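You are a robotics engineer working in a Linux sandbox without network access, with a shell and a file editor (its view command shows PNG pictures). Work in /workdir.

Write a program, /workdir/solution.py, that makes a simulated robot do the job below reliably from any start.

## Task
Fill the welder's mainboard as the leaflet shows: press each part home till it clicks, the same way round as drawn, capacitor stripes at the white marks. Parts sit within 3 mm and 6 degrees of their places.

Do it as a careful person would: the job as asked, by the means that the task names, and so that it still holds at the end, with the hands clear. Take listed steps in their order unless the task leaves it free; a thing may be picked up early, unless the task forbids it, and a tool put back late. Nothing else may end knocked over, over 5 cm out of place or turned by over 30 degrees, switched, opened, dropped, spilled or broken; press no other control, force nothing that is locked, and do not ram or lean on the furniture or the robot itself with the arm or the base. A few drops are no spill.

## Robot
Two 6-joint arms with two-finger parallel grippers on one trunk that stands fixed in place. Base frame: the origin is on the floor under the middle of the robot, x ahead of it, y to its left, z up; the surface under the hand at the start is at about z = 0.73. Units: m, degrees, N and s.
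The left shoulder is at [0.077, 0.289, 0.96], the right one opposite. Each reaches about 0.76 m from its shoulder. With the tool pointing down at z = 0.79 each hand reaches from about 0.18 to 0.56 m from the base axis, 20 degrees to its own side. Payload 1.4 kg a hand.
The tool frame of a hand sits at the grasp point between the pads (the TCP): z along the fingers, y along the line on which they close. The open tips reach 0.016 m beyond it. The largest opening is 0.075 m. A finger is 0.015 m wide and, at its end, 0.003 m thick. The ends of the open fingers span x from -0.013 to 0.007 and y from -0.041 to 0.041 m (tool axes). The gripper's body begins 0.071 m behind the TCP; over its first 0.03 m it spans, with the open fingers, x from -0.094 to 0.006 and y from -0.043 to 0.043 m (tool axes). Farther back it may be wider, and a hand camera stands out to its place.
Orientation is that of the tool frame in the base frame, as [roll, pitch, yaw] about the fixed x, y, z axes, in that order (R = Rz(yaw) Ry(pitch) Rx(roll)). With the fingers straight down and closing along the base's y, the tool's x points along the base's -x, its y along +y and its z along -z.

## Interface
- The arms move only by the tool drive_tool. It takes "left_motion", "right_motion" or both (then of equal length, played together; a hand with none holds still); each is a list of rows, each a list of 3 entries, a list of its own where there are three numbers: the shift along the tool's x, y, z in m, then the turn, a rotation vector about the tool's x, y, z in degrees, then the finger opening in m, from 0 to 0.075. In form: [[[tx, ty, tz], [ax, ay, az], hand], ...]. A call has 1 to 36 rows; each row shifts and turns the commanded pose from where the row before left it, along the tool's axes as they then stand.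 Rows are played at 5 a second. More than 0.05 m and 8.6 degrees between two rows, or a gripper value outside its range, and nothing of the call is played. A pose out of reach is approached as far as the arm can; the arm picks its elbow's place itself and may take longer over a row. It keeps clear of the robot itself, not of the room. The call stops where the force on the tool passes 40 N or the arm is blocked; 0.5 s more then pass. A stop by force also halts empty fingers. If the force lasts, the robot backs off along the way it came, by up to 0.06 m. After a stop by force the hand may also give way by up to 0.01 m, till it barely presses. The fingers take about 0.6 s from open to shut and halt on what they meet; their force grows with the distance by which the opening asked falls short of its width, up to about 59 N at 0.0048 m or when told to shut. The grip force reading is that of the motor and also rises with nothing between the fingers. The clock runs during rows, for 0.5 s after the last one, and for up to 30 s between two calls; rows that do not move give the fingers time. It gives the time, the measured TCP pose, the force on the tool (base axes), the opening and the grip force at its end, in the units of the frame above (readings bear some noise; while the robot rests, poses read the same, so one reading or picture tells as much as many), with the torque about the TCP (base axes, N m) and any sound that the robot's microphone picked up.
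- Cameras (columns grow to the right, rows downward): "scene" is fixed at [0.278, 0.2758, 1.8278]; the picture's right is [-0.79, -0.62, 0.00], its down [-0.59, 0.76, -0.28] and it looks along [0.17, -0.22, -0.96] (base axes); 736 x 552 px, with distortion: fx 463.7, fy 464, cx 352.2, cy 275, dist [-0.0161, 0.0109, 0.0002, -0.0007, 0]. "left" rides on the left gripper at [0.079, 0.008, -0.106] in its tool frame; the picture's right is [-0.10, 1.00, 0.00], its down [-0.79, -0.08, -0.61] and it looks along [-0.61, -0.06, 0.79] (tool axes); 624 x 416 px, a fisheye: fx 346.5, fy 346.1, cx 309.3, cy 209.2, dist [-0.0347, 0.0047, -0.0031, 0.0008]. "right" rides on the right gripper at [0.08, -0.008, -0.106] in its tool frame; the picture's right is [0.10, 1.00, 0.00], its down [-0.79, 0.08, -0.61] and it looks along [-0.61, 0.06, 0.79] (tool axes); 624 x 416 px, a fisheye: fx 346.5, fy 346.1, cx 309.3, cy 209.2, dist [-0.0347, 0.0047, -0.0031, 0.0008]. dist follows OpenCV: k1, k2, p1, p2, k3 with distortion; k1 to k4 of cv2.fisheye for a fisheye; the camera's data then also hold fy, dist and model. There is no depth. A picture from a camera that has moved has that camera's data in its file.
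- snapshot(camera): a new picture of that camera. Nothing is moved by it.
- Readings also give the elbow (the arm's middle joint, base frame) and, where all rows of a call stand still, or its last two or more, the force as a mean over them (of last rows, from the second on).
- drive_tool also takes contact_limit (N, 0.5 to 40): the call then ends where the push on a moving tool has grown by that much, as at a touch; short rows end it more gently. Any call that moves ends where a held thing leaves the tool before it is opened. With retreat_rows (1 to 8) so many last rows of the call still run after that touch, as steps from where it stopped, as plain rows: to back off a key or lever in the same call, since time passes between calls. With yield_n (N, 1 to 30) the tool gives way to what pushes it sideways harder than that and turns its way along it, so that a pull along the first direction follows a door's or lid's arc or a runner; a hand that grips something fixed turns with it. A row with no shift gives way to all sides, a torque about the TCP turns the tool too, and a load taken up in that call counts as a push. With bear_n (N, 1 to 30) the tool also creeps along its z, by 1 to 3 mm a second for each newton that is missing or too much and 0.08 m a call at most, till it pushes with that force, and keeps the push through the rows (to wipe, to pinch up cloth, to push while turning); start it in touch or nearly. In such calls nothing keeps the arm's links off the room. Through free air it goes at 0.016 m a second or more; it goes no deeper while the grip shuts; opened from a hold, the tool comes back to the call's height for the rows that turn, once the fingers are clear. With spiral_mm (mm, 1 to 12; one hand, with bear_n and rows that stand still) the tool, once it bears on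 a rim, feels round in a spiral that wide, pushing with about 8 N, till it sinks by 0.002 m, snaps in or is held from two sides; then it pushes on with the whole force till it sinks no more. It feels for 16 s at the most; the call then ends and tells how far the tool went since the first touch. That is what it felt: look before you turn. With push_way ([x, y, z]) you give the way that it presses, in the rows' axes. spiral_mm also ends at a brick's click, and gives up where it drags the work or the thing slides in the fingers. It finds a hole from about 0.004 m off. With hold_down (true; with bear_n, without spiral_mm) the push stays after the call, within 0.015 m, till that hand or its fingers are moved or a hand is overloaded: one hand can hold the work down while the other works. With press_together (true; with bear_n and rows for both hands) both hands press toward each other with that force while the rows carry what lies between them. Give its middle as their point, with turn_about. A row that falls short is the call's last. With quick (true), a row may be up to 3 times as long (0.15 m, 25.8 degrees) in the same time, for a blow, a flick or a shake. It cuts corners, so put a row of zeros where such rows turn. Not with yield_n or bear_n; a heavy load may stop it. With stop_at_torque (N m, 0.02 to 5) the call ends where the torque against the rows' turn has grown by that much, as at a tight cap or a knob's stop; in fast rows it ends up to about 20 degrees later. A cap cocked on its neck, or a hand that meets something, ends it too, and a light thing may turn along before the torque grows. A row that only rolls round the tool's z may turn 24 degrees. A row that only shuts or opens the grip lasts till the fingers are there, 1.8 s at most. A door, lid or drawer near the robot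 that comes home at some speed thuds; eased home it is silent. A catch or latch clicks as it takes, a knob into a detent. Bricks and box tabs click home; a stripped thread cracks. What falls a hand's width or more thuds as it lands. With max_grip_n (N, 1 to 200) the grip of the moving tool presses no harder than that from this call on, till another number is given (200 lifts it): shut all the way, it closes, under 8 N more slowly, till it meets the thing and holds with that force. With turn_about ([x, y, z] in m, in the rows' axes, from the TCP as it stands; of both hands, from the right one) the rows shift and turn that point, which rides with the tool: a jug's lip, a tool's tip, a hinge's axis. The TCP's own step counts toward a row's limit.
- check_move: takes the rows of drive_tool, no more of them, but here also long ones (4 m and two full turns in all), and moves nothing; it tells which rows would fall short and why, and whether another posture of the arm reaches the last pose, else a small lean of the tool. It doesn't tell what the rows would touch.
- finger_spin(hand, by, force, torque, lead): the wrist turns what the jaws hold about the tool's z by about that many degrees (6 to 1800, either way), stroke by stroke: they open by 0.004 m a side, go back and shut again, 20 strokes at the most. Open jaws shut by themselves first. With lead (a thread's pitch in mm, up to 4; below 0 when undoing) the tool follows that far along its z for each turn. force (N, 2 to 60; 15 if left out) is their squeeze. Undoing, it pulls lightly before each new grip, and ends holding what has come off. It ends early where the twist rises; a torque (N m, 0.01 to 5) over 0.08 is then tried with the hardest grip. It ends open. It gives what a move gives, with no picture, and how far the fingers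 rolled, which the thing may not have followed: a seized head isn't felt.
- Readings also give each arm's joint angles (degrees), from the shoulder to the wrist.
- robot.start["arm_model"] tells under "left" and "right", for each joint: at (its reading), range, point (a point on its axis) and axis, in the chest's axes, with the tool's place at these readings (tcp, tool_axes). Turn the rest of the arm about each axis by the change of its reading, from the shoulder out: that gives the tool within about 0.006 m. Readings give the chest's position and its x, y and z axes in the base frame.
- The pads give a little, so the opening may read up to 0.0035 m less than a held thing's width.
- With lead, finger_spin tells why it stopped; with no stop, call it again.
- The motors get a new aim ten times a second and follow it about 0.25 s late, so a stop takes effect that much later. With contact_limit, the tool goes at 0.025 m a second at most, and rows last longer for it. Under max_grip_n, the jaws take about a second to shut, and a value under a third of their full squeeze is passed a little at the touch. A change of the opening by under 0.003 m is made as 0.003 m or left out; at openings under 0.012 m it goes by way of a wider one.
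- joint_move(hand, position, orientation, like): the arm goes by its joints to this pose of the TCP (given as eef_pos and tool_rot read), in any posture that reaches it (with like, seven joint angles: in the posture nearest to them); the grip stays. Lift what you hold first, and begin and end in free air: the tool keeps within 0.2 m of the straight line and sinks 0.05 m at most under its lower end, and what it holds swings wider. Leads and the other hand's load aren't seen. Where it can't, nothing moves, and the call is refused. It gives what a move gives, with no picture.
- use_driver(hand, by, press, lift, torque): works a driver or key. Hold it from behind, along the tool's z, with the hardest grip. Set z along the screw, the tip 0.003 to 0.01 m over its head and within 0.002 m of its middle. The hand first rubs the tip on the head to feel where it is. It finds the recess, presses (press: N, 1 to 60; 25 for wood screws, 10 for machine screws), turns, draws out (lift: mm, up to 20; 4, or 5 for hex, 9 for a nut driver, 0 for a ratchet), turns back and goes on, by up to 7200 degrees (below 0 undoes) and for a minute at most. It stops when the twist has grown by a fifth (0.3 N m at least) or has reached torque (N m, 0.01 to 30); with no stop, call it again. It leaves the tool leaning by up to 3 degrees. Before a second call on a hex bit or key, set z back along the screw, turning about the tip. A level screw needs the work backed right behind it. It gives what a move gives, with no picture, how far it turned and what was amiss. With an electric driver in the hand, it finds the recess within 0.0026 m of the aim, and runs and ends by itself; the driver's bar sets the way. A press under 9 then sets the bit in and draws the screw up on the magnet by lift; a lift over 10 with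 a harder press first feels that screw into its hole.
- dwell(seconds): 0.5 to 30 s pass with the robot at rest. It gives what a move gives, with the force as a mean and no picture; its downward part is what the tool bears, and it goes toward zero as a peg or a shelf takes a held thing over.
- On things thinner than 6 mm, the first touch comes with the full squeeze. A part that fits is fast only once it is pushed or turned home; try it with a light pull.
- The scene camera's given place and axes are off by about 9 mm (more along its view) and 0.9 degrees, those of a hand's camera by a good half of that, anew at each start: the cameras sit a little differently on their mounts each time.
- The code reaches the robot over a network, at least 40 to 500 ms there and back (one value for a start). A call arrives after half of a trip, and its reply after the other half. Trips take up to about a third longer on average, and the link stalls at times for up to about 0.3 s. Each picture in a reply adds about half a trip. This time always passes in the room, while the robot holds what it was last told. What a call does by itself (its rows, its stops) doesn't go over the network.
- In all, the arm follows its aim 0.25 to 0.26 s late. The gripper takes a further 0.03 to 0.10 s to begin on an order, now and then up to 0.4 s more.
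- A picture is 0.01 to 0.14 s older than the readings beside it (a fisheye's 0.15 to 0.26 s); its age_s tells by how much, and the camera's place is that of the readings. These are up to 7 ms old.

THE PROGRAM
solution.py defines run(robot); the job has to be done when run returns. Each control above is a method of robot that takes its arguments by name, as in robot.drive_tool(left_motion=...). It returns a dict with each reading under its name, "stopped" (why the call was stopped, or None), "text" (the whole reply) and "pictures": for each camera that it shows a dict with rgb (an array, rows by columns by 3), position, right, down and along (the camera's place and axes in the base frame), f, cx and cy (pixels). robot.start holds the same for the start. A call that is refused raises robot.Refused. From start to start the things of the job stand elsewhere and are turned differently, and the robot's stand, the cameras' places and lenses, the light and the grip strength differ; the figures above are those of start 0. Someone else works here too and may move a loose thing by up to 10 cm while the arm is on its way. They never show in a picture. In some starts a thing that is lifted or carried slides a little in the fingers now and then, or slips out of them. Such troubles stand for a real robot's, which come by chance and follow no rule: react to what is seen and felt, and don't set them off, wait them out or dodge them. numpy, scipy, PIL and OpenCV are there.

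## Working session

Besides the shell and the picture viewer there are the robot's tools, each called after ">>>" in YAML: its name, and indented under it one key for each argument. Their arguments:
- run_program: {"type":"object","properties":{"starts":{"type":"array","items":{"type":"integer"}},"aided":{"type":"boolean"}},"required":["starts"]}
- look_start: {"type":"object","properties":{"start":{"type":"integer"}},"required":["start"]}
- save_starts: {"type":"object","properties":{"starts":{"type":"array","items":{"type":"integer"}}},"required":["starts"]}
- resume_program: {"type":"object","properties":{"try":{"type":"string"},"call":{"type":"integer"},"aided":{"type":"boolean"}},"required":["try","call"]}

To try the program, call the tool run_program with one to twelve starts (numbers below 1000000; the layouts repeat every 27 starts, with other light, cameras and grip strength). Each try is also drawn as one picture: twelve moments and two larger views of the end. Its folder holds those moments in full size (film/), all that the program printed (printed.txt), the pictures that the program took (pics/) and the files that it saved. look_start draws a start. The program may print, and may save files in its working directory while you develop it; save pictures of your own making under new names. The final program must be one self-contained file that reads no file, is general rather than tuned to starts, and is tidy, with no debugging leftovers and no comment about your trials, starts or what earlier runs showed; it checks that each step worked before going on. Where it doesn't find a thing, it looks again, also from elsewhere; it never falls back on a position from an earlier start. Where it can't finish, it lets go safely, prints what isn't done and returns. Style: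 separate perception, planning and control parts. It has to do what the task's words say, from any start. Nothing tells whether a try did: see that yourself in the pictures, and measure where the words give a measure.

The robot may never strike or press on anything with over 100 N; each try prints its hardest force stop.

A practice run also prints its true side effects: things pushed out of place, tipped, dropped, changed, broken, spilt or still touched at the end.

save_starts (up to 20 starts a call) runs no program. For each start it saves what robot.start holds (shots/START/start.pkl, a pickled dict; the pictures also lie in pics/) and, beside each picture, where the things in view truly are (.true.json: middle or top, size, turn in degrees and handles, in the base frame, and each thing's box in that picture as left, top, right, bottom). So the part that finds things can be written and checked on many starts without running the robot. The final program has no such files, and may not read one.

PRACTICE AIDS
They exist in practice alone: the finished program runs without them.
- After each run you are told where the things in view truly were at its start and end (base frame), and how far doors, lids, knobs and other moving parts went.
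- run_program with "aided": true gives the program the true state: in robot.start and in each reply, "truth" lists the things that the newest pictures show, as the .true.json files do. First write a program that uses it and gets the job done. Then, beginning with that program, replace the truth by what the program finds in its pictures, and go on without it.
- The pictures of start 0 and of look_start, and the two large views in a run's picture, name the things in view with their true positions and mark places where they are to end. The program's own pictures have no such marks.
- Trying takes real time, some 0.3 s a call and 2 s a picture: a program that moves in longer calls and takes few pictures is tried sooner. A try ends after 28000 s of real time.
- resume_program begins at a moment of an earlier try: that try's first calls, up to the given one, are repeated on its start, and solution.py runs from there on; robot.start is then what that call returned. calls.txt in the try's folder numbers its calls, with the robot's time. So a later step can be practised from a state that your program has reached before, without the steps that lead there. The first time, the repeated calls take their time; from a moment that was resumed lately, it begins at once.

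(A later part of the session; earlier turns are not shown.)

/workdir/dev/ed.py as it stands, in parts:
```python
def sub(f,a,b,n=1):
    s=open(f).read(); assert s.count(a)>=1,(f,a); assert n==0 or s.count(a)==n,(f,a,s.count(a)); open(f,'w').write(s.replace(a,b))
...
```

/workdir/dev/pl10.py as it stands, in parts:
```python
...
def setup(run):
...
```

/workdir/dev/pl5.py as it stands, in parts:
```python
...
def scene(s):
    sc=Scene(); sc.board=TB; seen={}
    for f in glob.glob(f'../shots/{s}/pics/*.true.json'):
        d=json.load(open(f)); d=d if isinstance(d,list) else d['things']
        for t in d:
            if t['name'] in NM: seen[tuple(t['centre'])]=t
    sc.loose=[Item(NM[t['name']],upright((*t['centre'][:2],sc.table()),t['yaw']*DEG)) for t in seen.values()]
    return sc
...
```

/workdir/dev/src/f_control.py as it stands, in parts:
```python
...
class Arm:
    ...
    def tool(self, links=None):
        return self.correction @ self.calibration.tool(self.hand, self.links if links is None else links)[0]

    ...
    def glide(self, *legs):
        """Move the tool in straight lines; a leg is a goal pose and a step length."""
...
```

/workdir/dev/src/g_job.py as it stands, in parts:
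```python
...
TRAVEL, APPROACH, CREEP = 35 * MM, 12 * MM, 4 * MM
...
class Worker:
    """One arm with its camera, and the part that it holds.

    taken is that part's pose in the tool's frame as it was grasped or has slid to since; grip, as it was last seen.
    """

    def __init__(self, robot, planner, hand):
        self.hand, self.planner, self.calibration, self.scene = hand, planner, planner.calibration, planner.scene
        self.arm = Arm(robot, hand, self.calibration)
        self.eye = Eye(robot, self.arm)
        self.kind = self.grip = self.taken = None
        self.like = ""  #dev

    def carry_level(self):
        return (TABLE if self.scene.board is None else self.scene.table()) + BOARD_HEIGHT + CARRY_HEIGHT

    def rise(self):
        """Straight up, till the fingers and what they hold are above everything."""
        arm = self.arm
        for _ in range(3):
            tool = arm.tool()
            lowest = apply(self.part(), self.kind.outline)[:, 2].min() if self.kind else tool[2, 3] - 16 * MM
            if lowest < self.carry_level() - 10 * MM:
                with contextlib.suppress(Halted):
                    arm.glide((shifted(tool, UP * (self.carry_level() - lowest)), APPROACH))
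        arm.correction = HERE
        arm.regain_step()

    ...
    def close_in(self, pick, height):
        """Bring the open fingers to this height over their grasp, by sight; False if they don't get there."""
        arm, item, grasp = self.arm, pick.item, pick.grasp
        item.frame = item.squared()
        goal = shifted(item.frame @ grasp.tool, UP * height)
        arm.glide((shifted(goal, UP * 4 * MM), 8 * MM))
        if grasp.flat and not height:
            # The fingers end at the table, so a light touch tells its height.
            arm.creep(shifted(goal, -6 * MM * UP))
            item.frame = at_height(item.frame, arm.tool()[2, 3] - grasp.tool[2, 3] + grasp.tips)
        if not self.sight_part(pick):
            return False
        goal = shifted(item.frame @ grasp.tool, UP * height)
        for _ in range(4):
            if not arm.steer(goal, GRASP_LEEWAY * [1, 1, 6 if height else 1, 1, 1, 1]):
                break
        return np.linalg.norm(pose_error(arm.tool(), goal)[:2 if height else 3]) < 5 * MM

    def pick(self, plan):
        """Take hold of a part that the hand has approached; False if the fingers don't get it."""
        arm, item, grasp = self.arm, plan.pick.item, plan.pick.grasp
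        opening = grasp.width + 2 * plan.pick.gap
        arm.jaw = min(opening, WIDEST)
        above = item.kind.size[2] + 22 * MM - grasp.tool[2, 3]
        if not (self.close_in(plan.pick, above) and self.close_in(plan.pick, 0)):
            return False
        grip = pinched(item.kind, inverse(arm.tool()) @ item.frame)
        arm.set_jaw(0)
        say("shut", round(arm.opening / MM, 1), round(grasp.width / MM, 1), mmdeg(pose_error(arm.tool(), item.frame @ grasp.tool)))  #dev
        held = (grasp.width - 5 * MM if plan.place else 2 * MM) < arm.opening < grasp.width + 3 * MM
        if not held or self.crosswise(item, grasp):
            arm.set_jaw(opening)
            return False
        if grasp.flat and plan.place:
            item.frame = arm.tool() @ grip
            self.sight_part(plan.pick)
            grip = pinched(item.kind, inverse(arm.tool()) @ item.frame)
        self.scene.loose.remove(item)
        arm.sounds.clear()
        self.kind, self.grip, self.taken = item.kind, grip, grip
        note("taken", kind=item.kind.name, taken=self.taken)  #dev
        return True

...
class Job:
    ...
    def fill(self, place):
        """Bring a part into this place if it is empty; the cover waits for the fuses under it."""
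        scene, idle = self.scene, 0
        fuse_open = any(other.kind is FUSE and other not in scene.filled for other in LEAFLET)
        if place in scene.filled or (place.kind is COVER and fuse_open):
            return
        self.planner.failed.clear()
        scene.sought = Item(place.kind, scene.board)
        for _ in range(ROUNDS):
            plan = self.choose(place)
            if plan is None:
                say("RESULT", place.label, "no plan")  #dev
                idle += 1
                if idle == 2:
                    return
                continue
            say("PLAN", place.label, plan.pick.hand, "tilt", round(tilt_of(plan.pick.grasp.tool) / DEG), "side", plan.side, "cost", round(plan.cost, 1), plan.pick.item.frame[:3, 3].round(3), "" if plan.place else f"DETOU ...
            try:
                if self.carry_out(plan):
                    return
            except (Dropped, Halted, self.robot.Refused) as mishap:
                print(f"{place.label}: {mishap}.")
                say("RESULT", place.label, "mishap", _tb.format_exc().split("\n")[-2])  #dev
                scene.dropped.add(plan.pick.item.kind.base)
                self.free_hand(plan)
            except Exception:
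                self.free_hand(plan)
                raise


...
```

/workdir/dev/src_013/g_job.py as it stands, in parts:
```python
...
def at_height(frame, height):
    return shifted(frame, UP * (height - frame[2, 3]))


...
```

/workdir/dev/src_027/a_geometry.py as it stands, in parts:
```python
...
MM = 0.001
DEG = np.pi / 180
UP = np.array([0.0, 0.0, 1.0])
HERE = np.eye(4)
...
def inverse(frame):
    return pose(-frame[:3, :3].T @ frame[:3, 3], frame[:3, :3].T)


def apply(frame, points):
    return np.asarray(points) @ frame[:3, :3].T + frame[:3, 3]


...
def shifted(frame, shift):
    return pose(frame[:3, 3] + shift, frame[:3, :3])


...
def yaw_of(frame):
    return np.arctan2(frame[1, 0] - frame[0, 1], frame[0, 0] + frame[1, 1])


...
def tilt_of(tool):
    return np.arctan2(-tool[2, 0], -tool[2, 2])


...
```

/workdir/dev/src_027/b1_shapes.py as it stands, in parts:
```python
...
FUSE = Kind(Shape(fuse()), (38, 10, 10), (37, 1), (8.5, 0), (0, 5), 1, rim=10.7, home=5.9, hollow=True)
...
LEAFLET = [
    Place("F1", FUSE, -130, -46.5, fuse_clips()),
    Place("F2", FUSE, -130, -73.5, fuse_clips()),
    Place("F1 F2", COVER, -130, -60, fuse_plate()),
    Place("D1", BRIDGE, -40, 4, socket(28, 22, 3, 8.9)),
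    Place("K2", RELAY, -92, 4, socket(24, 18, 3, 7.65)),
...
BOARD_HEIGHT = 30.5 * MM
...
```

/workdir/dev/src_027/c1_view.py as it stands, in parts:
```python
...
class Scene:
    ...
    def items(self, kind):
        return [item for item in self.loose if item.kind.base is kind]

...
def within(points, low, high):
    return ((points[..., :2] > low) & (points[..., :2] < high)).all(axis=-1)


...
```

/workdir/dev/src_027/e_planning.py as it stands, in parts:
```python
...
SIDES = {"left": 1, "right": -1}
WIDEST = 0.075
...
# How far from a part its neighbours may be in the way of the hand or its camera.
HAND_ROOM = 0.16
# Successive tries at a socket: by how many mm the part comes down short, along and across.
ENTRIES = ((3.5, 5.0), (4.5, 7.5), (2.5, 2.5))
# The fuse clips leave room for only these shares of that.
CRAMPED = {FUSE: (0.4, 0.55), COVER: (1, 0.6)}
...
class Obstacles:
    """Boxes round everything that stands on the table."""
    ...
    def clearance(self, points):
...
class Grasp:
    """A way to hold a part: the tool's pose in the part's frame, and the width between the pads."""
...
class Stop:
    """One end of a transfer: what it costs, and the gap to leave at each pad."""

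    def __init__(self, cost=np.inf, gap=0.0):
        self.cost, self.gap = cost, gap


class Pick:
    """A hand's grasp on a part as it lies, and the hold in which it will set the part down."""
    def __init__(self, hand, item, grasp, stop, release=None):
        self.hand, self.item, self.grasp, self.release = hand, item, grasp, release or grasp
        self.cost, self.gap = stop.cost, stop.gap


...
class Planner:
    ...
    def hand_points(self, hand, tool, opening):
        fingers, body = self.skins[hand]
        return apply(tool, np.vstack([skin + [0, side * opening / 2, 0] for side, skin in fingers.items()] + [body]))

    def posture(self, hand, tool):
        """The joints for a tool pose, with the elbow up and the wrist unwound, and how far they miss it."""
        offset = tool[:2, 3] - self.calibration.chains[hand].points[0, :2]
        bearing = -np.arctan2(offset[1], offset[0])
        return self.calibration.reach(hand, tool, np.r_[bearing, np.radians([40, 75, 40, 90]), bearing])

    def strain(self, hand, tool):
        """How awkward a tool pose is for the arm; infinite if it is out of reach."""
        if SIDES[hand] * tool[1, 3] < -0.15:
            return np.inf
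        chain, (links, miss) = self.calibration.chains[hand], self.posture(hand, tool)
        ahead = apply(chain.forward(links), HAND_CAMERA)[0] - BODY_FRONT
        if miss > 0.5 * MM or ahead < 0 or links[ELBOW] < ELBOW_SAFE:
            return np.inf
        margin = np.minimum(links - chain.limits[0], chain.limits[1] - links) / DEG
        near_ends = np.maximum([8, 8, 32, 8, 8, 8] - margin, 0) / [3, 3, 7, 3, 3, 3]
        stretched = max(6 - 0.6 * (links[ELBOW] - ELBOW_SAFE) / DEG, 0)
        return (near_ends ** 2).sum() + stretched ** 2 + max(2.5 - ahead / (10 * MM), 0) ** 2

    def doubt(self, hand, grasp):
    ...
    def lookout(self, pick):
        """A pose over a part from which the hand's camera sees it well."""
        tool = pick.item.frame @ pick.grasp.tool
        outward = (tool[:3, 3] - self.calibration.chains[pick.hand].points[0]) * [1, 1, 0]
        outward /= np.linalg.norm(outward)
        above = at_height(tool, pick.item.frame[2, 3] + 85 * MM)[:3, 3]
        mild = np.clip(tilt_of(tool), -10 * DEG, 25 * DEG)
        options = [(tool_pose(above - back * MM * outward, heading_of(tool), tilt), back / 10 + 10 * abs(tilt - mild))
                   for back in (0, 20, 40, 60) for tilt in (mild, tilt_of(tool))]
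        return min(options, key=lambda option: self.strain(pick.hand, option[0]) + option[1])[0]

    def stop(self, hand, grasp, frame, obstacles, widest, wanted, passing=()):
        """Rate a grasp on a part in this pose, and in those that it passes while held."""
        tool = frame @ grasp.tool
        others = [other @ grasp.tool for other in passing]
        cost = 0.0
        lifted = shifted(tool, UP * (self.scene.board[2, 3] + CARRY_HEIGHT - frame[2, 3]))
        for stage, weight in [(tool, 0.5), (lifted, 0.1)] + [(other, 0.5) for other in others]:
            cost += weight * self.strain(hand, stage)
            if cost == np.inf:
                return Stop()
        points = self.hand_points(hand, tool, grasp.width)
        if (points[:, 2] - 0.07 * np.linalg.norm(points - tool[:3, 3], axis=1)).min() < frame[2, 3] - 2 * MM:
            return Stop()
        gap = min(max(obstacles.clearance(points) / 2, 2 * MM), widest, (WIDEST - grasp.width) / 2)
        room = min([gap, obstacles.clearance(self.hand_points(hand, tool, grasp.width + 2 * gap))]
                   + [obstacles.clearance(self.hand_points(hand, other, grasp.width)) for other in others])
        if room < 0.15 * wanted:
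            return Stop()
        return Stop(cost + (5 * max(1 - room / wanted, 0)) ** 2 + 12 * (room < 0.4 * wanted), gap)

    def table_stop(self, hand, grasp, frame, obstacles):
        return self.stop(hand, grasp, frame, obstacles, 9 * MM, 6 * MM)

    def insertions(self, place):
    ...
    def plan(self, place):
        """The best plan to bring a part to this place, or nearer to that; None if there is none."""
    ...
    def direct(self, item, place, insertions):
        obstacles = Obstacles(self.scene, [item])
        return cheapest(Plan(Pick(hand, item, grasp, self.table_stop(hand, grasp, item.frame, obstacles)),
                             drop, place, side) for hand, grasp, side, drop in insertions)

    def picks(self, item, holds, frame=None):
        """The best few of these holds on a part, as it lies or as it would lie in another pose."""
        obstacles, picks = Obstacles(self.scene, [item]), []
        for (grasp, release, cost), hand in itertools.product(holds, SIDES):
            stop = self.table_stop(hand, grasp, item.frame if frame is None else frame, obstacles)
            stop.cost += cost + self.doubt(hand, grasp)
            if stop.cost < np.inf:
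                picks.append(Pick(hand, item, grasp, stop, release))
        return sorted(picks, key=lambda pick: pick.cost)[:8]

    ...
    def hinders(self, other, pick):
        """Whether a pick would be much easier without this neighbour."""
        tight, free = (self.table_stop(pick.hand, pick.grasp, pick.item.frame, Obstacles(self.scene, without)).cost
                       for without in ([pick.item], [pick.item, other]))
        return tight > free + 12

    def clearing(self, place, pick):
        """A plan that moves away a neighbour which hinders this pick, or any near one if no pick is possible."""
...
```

View /tmp/a.png

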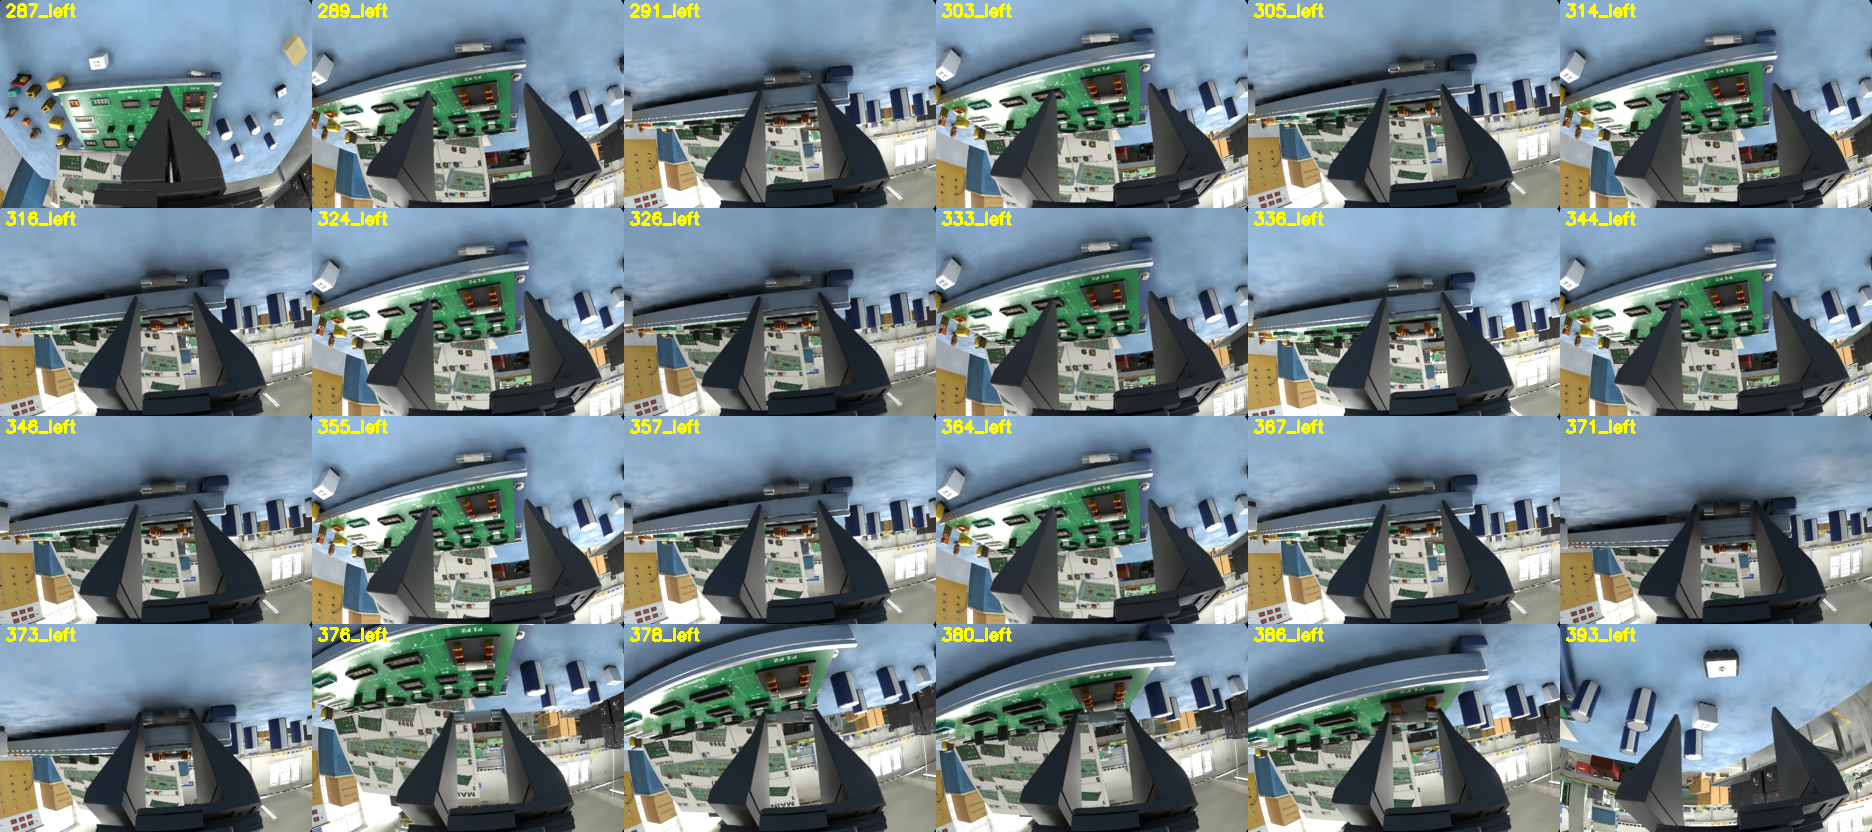

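```bash
cd /workdir/dev; python3 - <<'E'
from ed import sub
p='src/e_planning.py'; g='src/g_job.py'
sub(p,'''HAND_ROOM = 0.16
''','''HAND_ROOM = 0.16
# The board's rails overhang the table; this near to its middle, the hand may have to slant in under one.
BY_RAIL, SLANT = np.array([0.21, 0.135]), 0.7
''')
sub(p,'''    """One end of a transfer: what it costs, and the gap to leave at each pad."""

    def __init__(self, cost=np.inf, gap=0.0):
        self.cost, self.gap = cost, gap
''','''    """One end of a transfer: what it costs, the gap to leave at each pad, and the way out per unit of height."""

    def __init__(self, cost=np.inf, gap=0.0, way=UP):
        self.cost, self.gap, self.way = cost, gap, way
''')
sub(p,'''        self.cost, self.gap = stop.cost, stop.gap
''','''        self.cost, self.gap, self.way = stop.cost, stop.gap, stop.way
''')
sub(p,'''        above = at_height(tool, pick.item.frame[2, 3] + 85 * MM)[:3, 3]
''','''        above = tool[:3, 3] + pick.way * (85 * MM - pick.grasp.tool[2, 3])
''')
sub(p,'''    def stop(self, hand, grasp, frame, obstacles, widest, wanted, passing=()):
''','''    def off_rail(self, frame):
        """For a part on the table beside a rail, the level direction away from it; else None."""
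        point = apply(inverse(self.scene.board), frame[:3, 3])
        if within(point, -BY_RAIL, BY_RAIL) and point[2] < -BOARD_HEIGHT / 2:
            return np.sign(point[1]) * self.scene.board[:3, 1] * [1, 1, 0]
        return None

    def stop(self, hand, grasp, frame, obstacles, widest, wanted, passing=(), way=UP):
''')
sub(p,'''        lifted = shifted(tool, UP * (self.scene.board[2, 3]''','''        lifted = shifted(tool, way * (self.scene.board[2, 3]''')
sub(p,'''        room = min([gap, obstacles.clearance(self.hand_points(hand, tool, grasp.width + 2 * gap))]
''','''        opened = self.hand_points(hand, tool, grasp.width + 2 * gap)
        heights = [0] if self.off_rail(frame) is None else np.arange(0, 33, 8) * MM
        room = min([gap] + [obstacles.clearance(opened + way * height) for height in heights]
''')
sub(p,'''(room < 0.4 * wanted), gap)

    def table_stop(self, hand, grasp, frame, obstacles):
        return self.stop(hand, grasp, frame, obstacles, 9 * MM, 6 * MM)
''','''(room < 0.4 * wanted), gap, way)

    def table_stop(self, hand, grasp, frame, obstacles, way=UP):
        return self.stop(hand, grasp, frame, obstacles, 9 * MM, 6 * MM, way=way)

    def pick_stop(self, hand, grasp, frame, obstacles):
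        """Rate a pick from straight above or, where that is clearly better, one that slants in under a rail."""
        straight, outward = self.table_stop(hand, grasp, frame, obstacles), self.off_rail(frame)
        if outward is None:
            return straight
        slanted = self.table_stop(hand, grasp, frame, obstacles, UP + SLANT * outward)
        return slanted if slanted.cost < straight.cost - 2 else straight
''')
sub(p,'''Pick(hand, item, grasp, self.table_stop(hand, grasp, item.frame, obstacles))''','''Pick(hand, item, grasp, self.pick_stop(hand, grasp, item.frame, obstacles))''')
sub(p,'''            stop = self.table_stop(hand, grasp, item.frame if frame is None''','''            stop = self.pick_stop(hand, grasp, item.frame if frame is None''')
sub(p,'''        tight, free = (self.table_stop(pick.hand,''','''        tight, free = (self.pick_stop(pick.hand,''')
sub(p,'''        if SIDES[hand] * tool[1, 3] < -0.15:
            return np.inf
''','''        across = -SIDES[hand] * tool[1, 3]
        if across > 0.19:
            return np.inf
''')
sub(p,'''        return (near_ends ** 2).sum() + stretched ** 2 + max(2.5 - ahead / (10 * MM), 0) ** 2
''','''        return (near_ends ** 2).sum() + stretched ** 2 + max(2.5 - ahead / (10 * MM), 0) ** 2 + 10 * (across > 0.15)
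''')
sub(g,'''        self.kind = self.grip = self.taken = None
        self.like''','''        self.kind = self.grip = self.taken = None
        self.way = UP
        self.like''')
sub(g,'''grip, as it was last seen.
''','''grip, as it was last seen.
    way is how the hand came down, per unit of height.
''')
sub(g,'''        """Straight up, till the fingers''','''        """Back up the way it came, till the fingers''')
sub(g,'''shifted(tool, UP * (self.carry_level() - lowest)), APPROACH))
        arm.correction = HERE
''','''shifted(tool, self.way * (self.carry_level() - lowest)), APPROACH))
        arm.correction, self.way = HERE, UP
''')
sub(g,'''        goal = shifted(item.frame @ grasp.tool, UP * height)
        arm.glide((shifted(goal, UP * 4 * MM), 8 * MM))''','''        goal = shifted(item.frame @ grasp.tool, pick.way * height)
        arm.glide((shifted(goal, UP * 4 * MM), 8 * MM))''')
sub(g,'''        goal = shifted(item.frame @ grasp.tool, UP * height)
        for _''','''        goal = shifted(item.frame @ grasp.tool, pick.way * height)
        for _''')
sub(g,'''        arm.jaw = min(opening, WIDEST)
        above =''','''        arm.jaw, self.way = min(opening, WIDEST), plan.pick.way
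        above =''')
sub(g,'''"cost", round(plan.cost, 1), plan.pick.item.frame[:3, 3].round(3),''','''"cost", round(plan.cost, 1), plan.pick.item.frame[:3, 3].round(3), "SLANT" * (plan.pick.way is not UP),''')
E
cat > pl12.py <<'E'
from pl10 import *
for run in ('028_start20','028_start47'):
  pl,sc=setup(run)
  item=min(sc.items(FUSE),key=lambda i:-i.frame[0,3]); print(item.frame[:3,3]*1000,yaw_of(item.frame)/DEG, sc.board[:3,3]*1000,yaw_of(sc.board)/DEG)
  sc.loose=[i for i in sc.loose if i is item or i.kind is not FUSE]; sc.filled.append(LEAFLET[0])
  ob=Obstacles(sc,[item])
  for hand,heading,tilts in (('left',90,(30,35,40,45)),('right',270,(-45,-40,-35,-30,-25,-20))):
    for tilt in tilts:
        g=Grasp(FUSE,heading*DEG,tilt*DEG); tool=item.frame@g.tool
        s=pl.pick_stop(hand,g,item.frame,ob)
        pts=pl.hand_points(hand,tool,g.width)
        print(hand,heading,tilt,'strain %.1f %.1f'%(pl.strain(hand,tool),pl.strain(hand,shifted(tool,s.way*.098))),'clear %.1f'%(ob.clearance(pts)/MM),'low %.1f'%(((pts[:,2]-.07*np.linalg.norm(pts-tool[:3,3],axis=1)).min()-item.frame[2,3])/MM),'cost %.1f gap %.1f'%(s.cost,s.gap/MM),s.way,(pl.posture(hand,tool)[0]/DEG).round())
  t=time.time(); p=pl.plan(LEAFLET[1]); q=pl.clearing(LEAFLET[1],p and p.pick); print(time.time()-t)
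  for x in (p,q):
    if x: print(x.pick.hand,x.pick.item.kind.name,tilt_of(x.pick.grasp.tool)/DEG,x.pick.way,x.pick.cost,x.cost,x.place or x.spot[:3,3], pl.lookout(x.pick)[:3,3],tilt_of(pl.lookout(x.pick))/DEG)
E
python3 pl12.py
```

```text
[420.9  149.53 729.69] -98.28098738919297 [532.21  12.16 760.2 ] -91.3369110560524
left 90 30 strain 0.0 0.0 clear -1.1 low -1.3 cost inf gap 0.0 [0. 0. 1.] [ 23.  30. 128.  -5.  97.  15.]
left 90 35 strain 0.0 0.0 clear -1.3 low -1.3 cost inf gap 0.0 [0. 0. 1.] [ 23.  29. 133. -14.  99.  15.]
left 90 40 strain 0.0 0.0 clear 1.1 low -1.3 cost inf gap 0.0 [0. 0. 1.] [ 24.  29. 138. -24. 100.  15.]
left 90 45 strain 0.0 0.0 clear 2.8 low -1.3 cost 27.2 gap 2.0 [0. 0. 1.] [ 25.  30. 143. -34. 102.  14.]
right 270 -45 strain 10.1 10.0 clear 5.2 low -11.8 cost inf gap 0.0 [0. 0. 1.] [  69.   75.   55.   33.  132. -109.]
right 270 -40 strain 10.3 10.0 clear 4.6 low -1.8 cost 27.6 gap 2.3 [-0.7   0.02  1.  ] [  68.   75.   53.   37.  127. -109.]
right 270 -35 strain 10.9 10.0 clear 4.2 low -1.1 cost 29.0 gap 2.1 [-0.7   0.02  1.  ] [  67.   75.   50.   41.  122. -109.]
right 270 -30 strain 12.0 10.0 clear 3.9 low -1.1 cost 30.1 gap 2.0 [-0.7   0.02  1.  ] [  66.   75.   47.   46.  117. -109.]
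right 270 -25 strain 14.5 10.4 clear 3.7 low -1.1 cost 31.4 gap 2.0 [-0.7   0.02  1.  ] [  64.   76.   42.   51.  113. -110.]
right 270 -20 strain 37.6 11.5 clear 3.6 low -1.2 cost 43.1 gap 2.0 [-0.7   0.02  1.  ] [  63.   78.   36.   57.  108. -111.]
2.592028856277466
left fuse 45.00000000000001 [0. 0. 1.] 27.23456019212771 34.219254069678726 <lib.Place object at 0x7fd15c6a9a90> [0.41 0.15 0.81] 25.000000000000004
[412.5  143.22 726.37] -101.21753553440324 [521.76   4.08 756.75] -92.1781823096761
left 90 30 strain 0.0 0.0 clear -0.4 low -1.0 cost inf gap 0.0 [0. 0. 1.] [ 23.  32. 127.  -6.  96.  14.]
left 90 35 strain 0.0 0.0 clear -2.2 low -1.0 cost inf gap 0.0 [0. 0. 1.] [ 24.  31. 133. -15.  98.  14.]
left 90 40 strain 0.0 0.0 clear 0.2 low -1.0 cost inf gap 0.0 [0. 0. 1.] [ 25.  30. 138. -25.  99.  14.]
left 90 45 strain 0.0 0.0 clear 2.0 low -1.0 cost inf gap 0.0 [0. 0. 1.] [ 26.  31. 142. -35. 101.  13.]
right 270 -45 strain 0.1 0.0 clear 4.6 low -10.8 cost inf gap 0.0 [0. 0. 1.] [  70.   77.   55.   34.  134. -105.]
right 270 -40 strain 0.1 0.0 clear 4.1 low -0.8 cost 22.8 gap 2.1 [-0.7   0.03  1.  ] [  69.   76.   54.   37.  129. -105.]
right 270 -35 strain 0.3 0.0 clear 3.8 low -0.8 cost 23.3 gap 2.0 [-0.7   0.03  1.  ] [  67.   75.   53.   40.  124. -105.]
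right 270 -30 strain 0.8 0.0 clear 3.6 low -0.9 cost 23.5 gap 2.0 [-0.7   0.03  1.  ] [  66.   74.   51.   43.  119. -106.]
right 270 -25 strain 1.6 0.0 clear 3.5 low -0.9 cost 25.0 gap 2.0 [-0.7   0.03  1.  ] [  65.   75.   48.   47.  114. -107.]
right 270 -20 strain 3.3 0.2 clear 3.4 low -0.9 cost 26.6 gap 2.0 [-0.7   0.03  1.  ] [  64.   75.   44.   51.  109. -107.]
2.856618881225586
right fuse -29.999999999999986 [-0.7   0.03  1.  ] 25.494842032648776 25.703171734313184 [0.36 0.12 0.73] [0.35 0.13 0.81] -9.99999999999998
```

```bash
cd /workdir; ls; ls dev; cd dev; wc -l src/*; diff -r src src_027 | head -200
```

```text
__pycache__
dev
pics
runs
shots
solution.py
start0
att.py
ba.pkl
ba.py
base_explore.py
bl.py
bl2.py
blk.py
boardP.pkl
boardviews.py
cam.py
ck.py
ck2.py
ck3.py
ck4.py
cm.py
cv.py
data.py
dv.py
dv_2.py
dv_f.py
dv_m.py
dv_top.py
ed.py
el.py
errfit.py
exp1.py
exp2.py
exp3.py
exp4.py
exp5.py
exp6.py
exp7.py
fake.py
ff2.py
ff3.py
ff3.txt
fh.py
final.sh
final_027.py
fingerFR.pkl
fingerP.pkl
fingerP2.pkl
fitboard.py
fitboard.txt
fitfinger.py
fitparts.py
fr.py
fz.py
fz2.py
fz3.py
fz4.py
fz5.py
fz6.py
fz7.py
handm.py
he006.pkl
ids.py
jt.py
keys.py
kin.py
lay0.pkl
lay1.pkl
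lay2.pkl
lay3.pkl
lay4.pkl
lay5.pkl
leaf.py
lf.py
lib.py
lk.py
lk2.py
log.py
logs.py
m1.py
m10.py
m11.py
m2.py
m3.py
m4.py
m5.py
m6.py
m7.py
m8.py
m9.py
mk.sh
models.py
ob.py
ob2.py
ortho.png
ortho.py
ov.py
ov2.py
pairs.pkl
partP.pkl
partV.pkl
partm.py
partviews.py
partzoom.py
pfit.py
pl1.py
pl10.py
pl11.py
pl12.py
pl2.py
pl3.py
pl4.py
pl5.py
pl6.py
pl7.py
pl8.py
pl9.py
pm.py
pp
pv.pkl
pv.py
rs.py
rs2.py
sfm.py
sl.py
sol_015.py
sol_017.py
sp.py
src
src_013
src_015
src_017
src_018
src_020
src_024
src_025
src_026
src_027
stat_.py
sv.pkl
sv1.py
sv10.py
sv2.py
sv3.py
sv4.py
sv5.py
sv6.py
sv9.py
sw.py
t1.py
t10.py
t2.py
t3.py
t4.py
t5.py
t6.py
t7.py
t8.py
t9.py
tp.py
tr.py
tr2.py
tt.py
tt2.py
   125 src/a_geometry.py
    93 src/b0_solids.py
   251 src/b1_shapes.py
   266 src/c0_render.py
   433 src/c1_view.py
   131 src/d_kinematics.py
   364 src/e_planning.py
   254 src/f_control.py
   514 src/g_job.py
  2431 total
diff -r src/e_planning.py src_027/e_planning.py
13,14d12
< # The board's rails overhang the table; this near to its middle, the hand may have to slant in under one.
< BY_RAIL, SLANT = np.array([0.21, 0.135]), 0.7
123c121
<     """One end of a transfer: what it costs, the gap to leave at each pad, and the way out per unit of height."""
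---
>     """One end of a transfer: what it costs, and the gap to leave at each pad."""
125,126c123,124
<     def __init__(self, cost=np.inf, gap=0.0, way=UP):
<         self.cost, self.gap, self.way = cost, gap, way
---
>     def __init__(self, cost=np.inf, gap=0.0):
>         self.cost, self.gap = cost, gap
134c132
<         self.cost, self.gap, self.way = stop.cost, stop.gap, stop.way
---
>         self.cost, self.gap = stop.cost, stop.gap
175,176c173
<         across = -SIDES[hand] * tool[1, 3]
<         if across > 0.19:
---
>         if SIDES[hand] * tool[1, 3] < -0.15:
185c182
<         return (near_ends ** 2).sum() + stretched ** 2 + max(2.5 - ahead / (10 * MM), 0) ** 2 + 10 * (across > 0.15)
---
>         return (near_ends ** 2).sum() + stretched ** 2 + max(2.5 - ahead / (10 * MM), 0) ** 2
196c193
<         above = tool[:3, 3] + pick.way * (85 * MM - pick.grasp.tool[2, 3])
---
>         above = at_height(tool, pick.item.frame[2, 3] + 85 * MM)[:3, 3]
202,209c199
<     def off_rail(self, frame):
<         """For a part on the table beside a rail, the level direction away from it; else None."""
<         point = apply(inverse(self.scene.board), frame[:3, 3])
<         if within(point, -BY_RAIL, BY_RAIL) and point[2] < -BOARD_HEIGHT / 2:
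<             return np.sign(point[1]) * self.scene.board[:3, 1] * [1, 1, 0]
<         return None
< 
<     def stop(self, hand, grasp, frame, obstacles, widest, wanted, passing=(), way=UP):
---
>     def stop(self, hand, grasp, frame, obstacles, widest, wanted, passing=()):
214c204
<         lifted = shifted(tool, way * (self.scene.board[2, 3] + CARRY_HEIGHT - frame[2, 3]))
---
>         lifted = shifted(tool, UP * (self.scene.board[2, 3] + CARRY_HEIGHT - frame[2, 3]))
223,225c213
<         opened = self.hand_points(hand, tool, grasp.width + 2 * gap)
<         heights = [0] if self.off_rail(frame) is None else np.arange(0, 33, 8) * MM
<         room = min([gap] + [obstacles.clearance(opened + way * height) for height in heights]
---
>         room = min([gap, obstacles.clearance(self.hand_points(hand, tool, grasp.width + 2 * gap))]
229,232c217
<         return Stop(cost + (5 * max(1 - room / wanted, 0)) ** 2 + 12 * (room < 0.4 * wanted), gap, way)
< 
<     def table_stop(self, hand, grasp, frame, obstacles, way=UP):
<         return self.stop(hand, grasp, frame, obstacles, 9 * MM, 6 * MM, way=way)
---
>         return Stop(cost + (5 * max(1 - room / wanted, 0)) ** 2 + 12 * (room < 0.4 * wanted), gap)
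234,240c219,220
<     def pick_stop(self, hand, grasp, frame, obstacles):
<         """Rate a pick from straight above or, where that is clearly better, one that slants in under a rail."""
<         straight, outward = self.table_stop(hand, grasp, frame, obstacles), self.off_rail(frame)
<         if outward is None:
<             return straight
<         slanted = self.table_stop(hand, grasp, frame, obstacles, UP + SLANT * outward)
<         return slanted if slanted.cost < straight.cost - 2 else straight
---
>     def table_stop(self, hand, grasp, frame, obstacles):
>         return self.stop(hand, grasp, frame, obstacles, 9 * MM, 6 * MM)
278c258
<         return cheapest(Plan(Pick(hand, item, grasp, self.pick_stop(hand, grasp, item.frame, obstacles)),
---
>         return cheapest(Plan(Pick(hand, item, grasp, self.table_stop(hand, grasp, item.frame, obstacles)),
285c265
<             stop = self.pick_stop(hand, grasp, item.frame if frame is None else frame, obstacles)
---
>             stop = self.table_stop(hand, grasp, item.frame if frame is None else frame, obstacles)
342c322
<         tight, free = (self.pick_stop(pick.hand, pick.grasp, pick.item.frame, Obstacles(self.scene, without)).cost
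---
>         tight, free = (self.table_stop(pick.hand, pick.grasp, pick.item.frame, Obstacles(self.scene, without)).cost
diff -r src/g_job.py src_027/g_job.py
43d42
<     way is how the hand came down, per unit of height.
51d49
<         self.way = UP
58c56
<         """Back up the way it came, till the fingers and what they hold are above everything."""
---
>         """Straight up, till the fingers and what they hold are above everything."""
65,66c63,64
<                     arm.glide((shifted(tool, self.way * (self.carry_level() - lowest)), APPROACH))
<         arm.correction, self.way = HERE, UP
---
>                     arm.glide((shifted(tool, UP * (self.carry_level() - lowest)), APPROACH))
>         arm.correction = HERE
155c153
<         goal = shifted(item.frame @ grasp.tool, pick.way * height)
---
>         goal = shifted(item.frame @ grasp.tool, UP * height)
163c161
<         goal = shifted(item.frame @ grasp.tool, pick.way * height)
---
>         goal = shifted(item.frame @ grasp.tool, UP * height)
173c171
<         arm.jaw, self.way = min(opening, WIDEST), plan.pick.way
---
>         arm.jaw = min(opening, WIDEST)
481c479
<             say("PLAN", place.label, plan.pick.hand, "tilt", round(tilt_of(plan.pick.grasp.tool) / DEG), "side", plan.side, "cost", round(plan.cost, 1), plan.pick.item.frame[:3, 3].round(3), "SLANT" * (plan.pick.way is not UP), "" if plan.place else f"DETOUR {plan.pick.item.kind.name} h{heading_of(plan.pick.item.frame @ plan.pick.grasp.tool) / DEG:.0f} -> {plan.pick.release.kind.name} {plan.spot[:2, 3].round(2)} h{heading_of(plan.spot @ plan.pick.release.tool) / DEG:.0f} t{tilt_of(plan.pick.release.tool) / DEG:.0f}")  #dev
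---
>             say("PLAN", place.label, plan.pick.hand, "tilt", round(tilt_of(plan.pick.grasp.tool) / DEG), "side", plan.side, "cost", round(plan.cost, 1), plan.pick.item.frame[:3, 3].round(3), "" if plan.place else f"DETOUR {plan.pick.item.kind.name} h{heading_of(plan.pick.item.frame @ plan.pick.grasp.tool) / DEG:.0f} -> {plan.pick.release.kind.name} {plan.spot[:2, 3].round(2)} h{heading_of(plan.spot @ plan.pick.release.tool) / DEG:.0f} t{tilt_of(plan.pick.release.tool) / DEG:.0f}")  #dev
```

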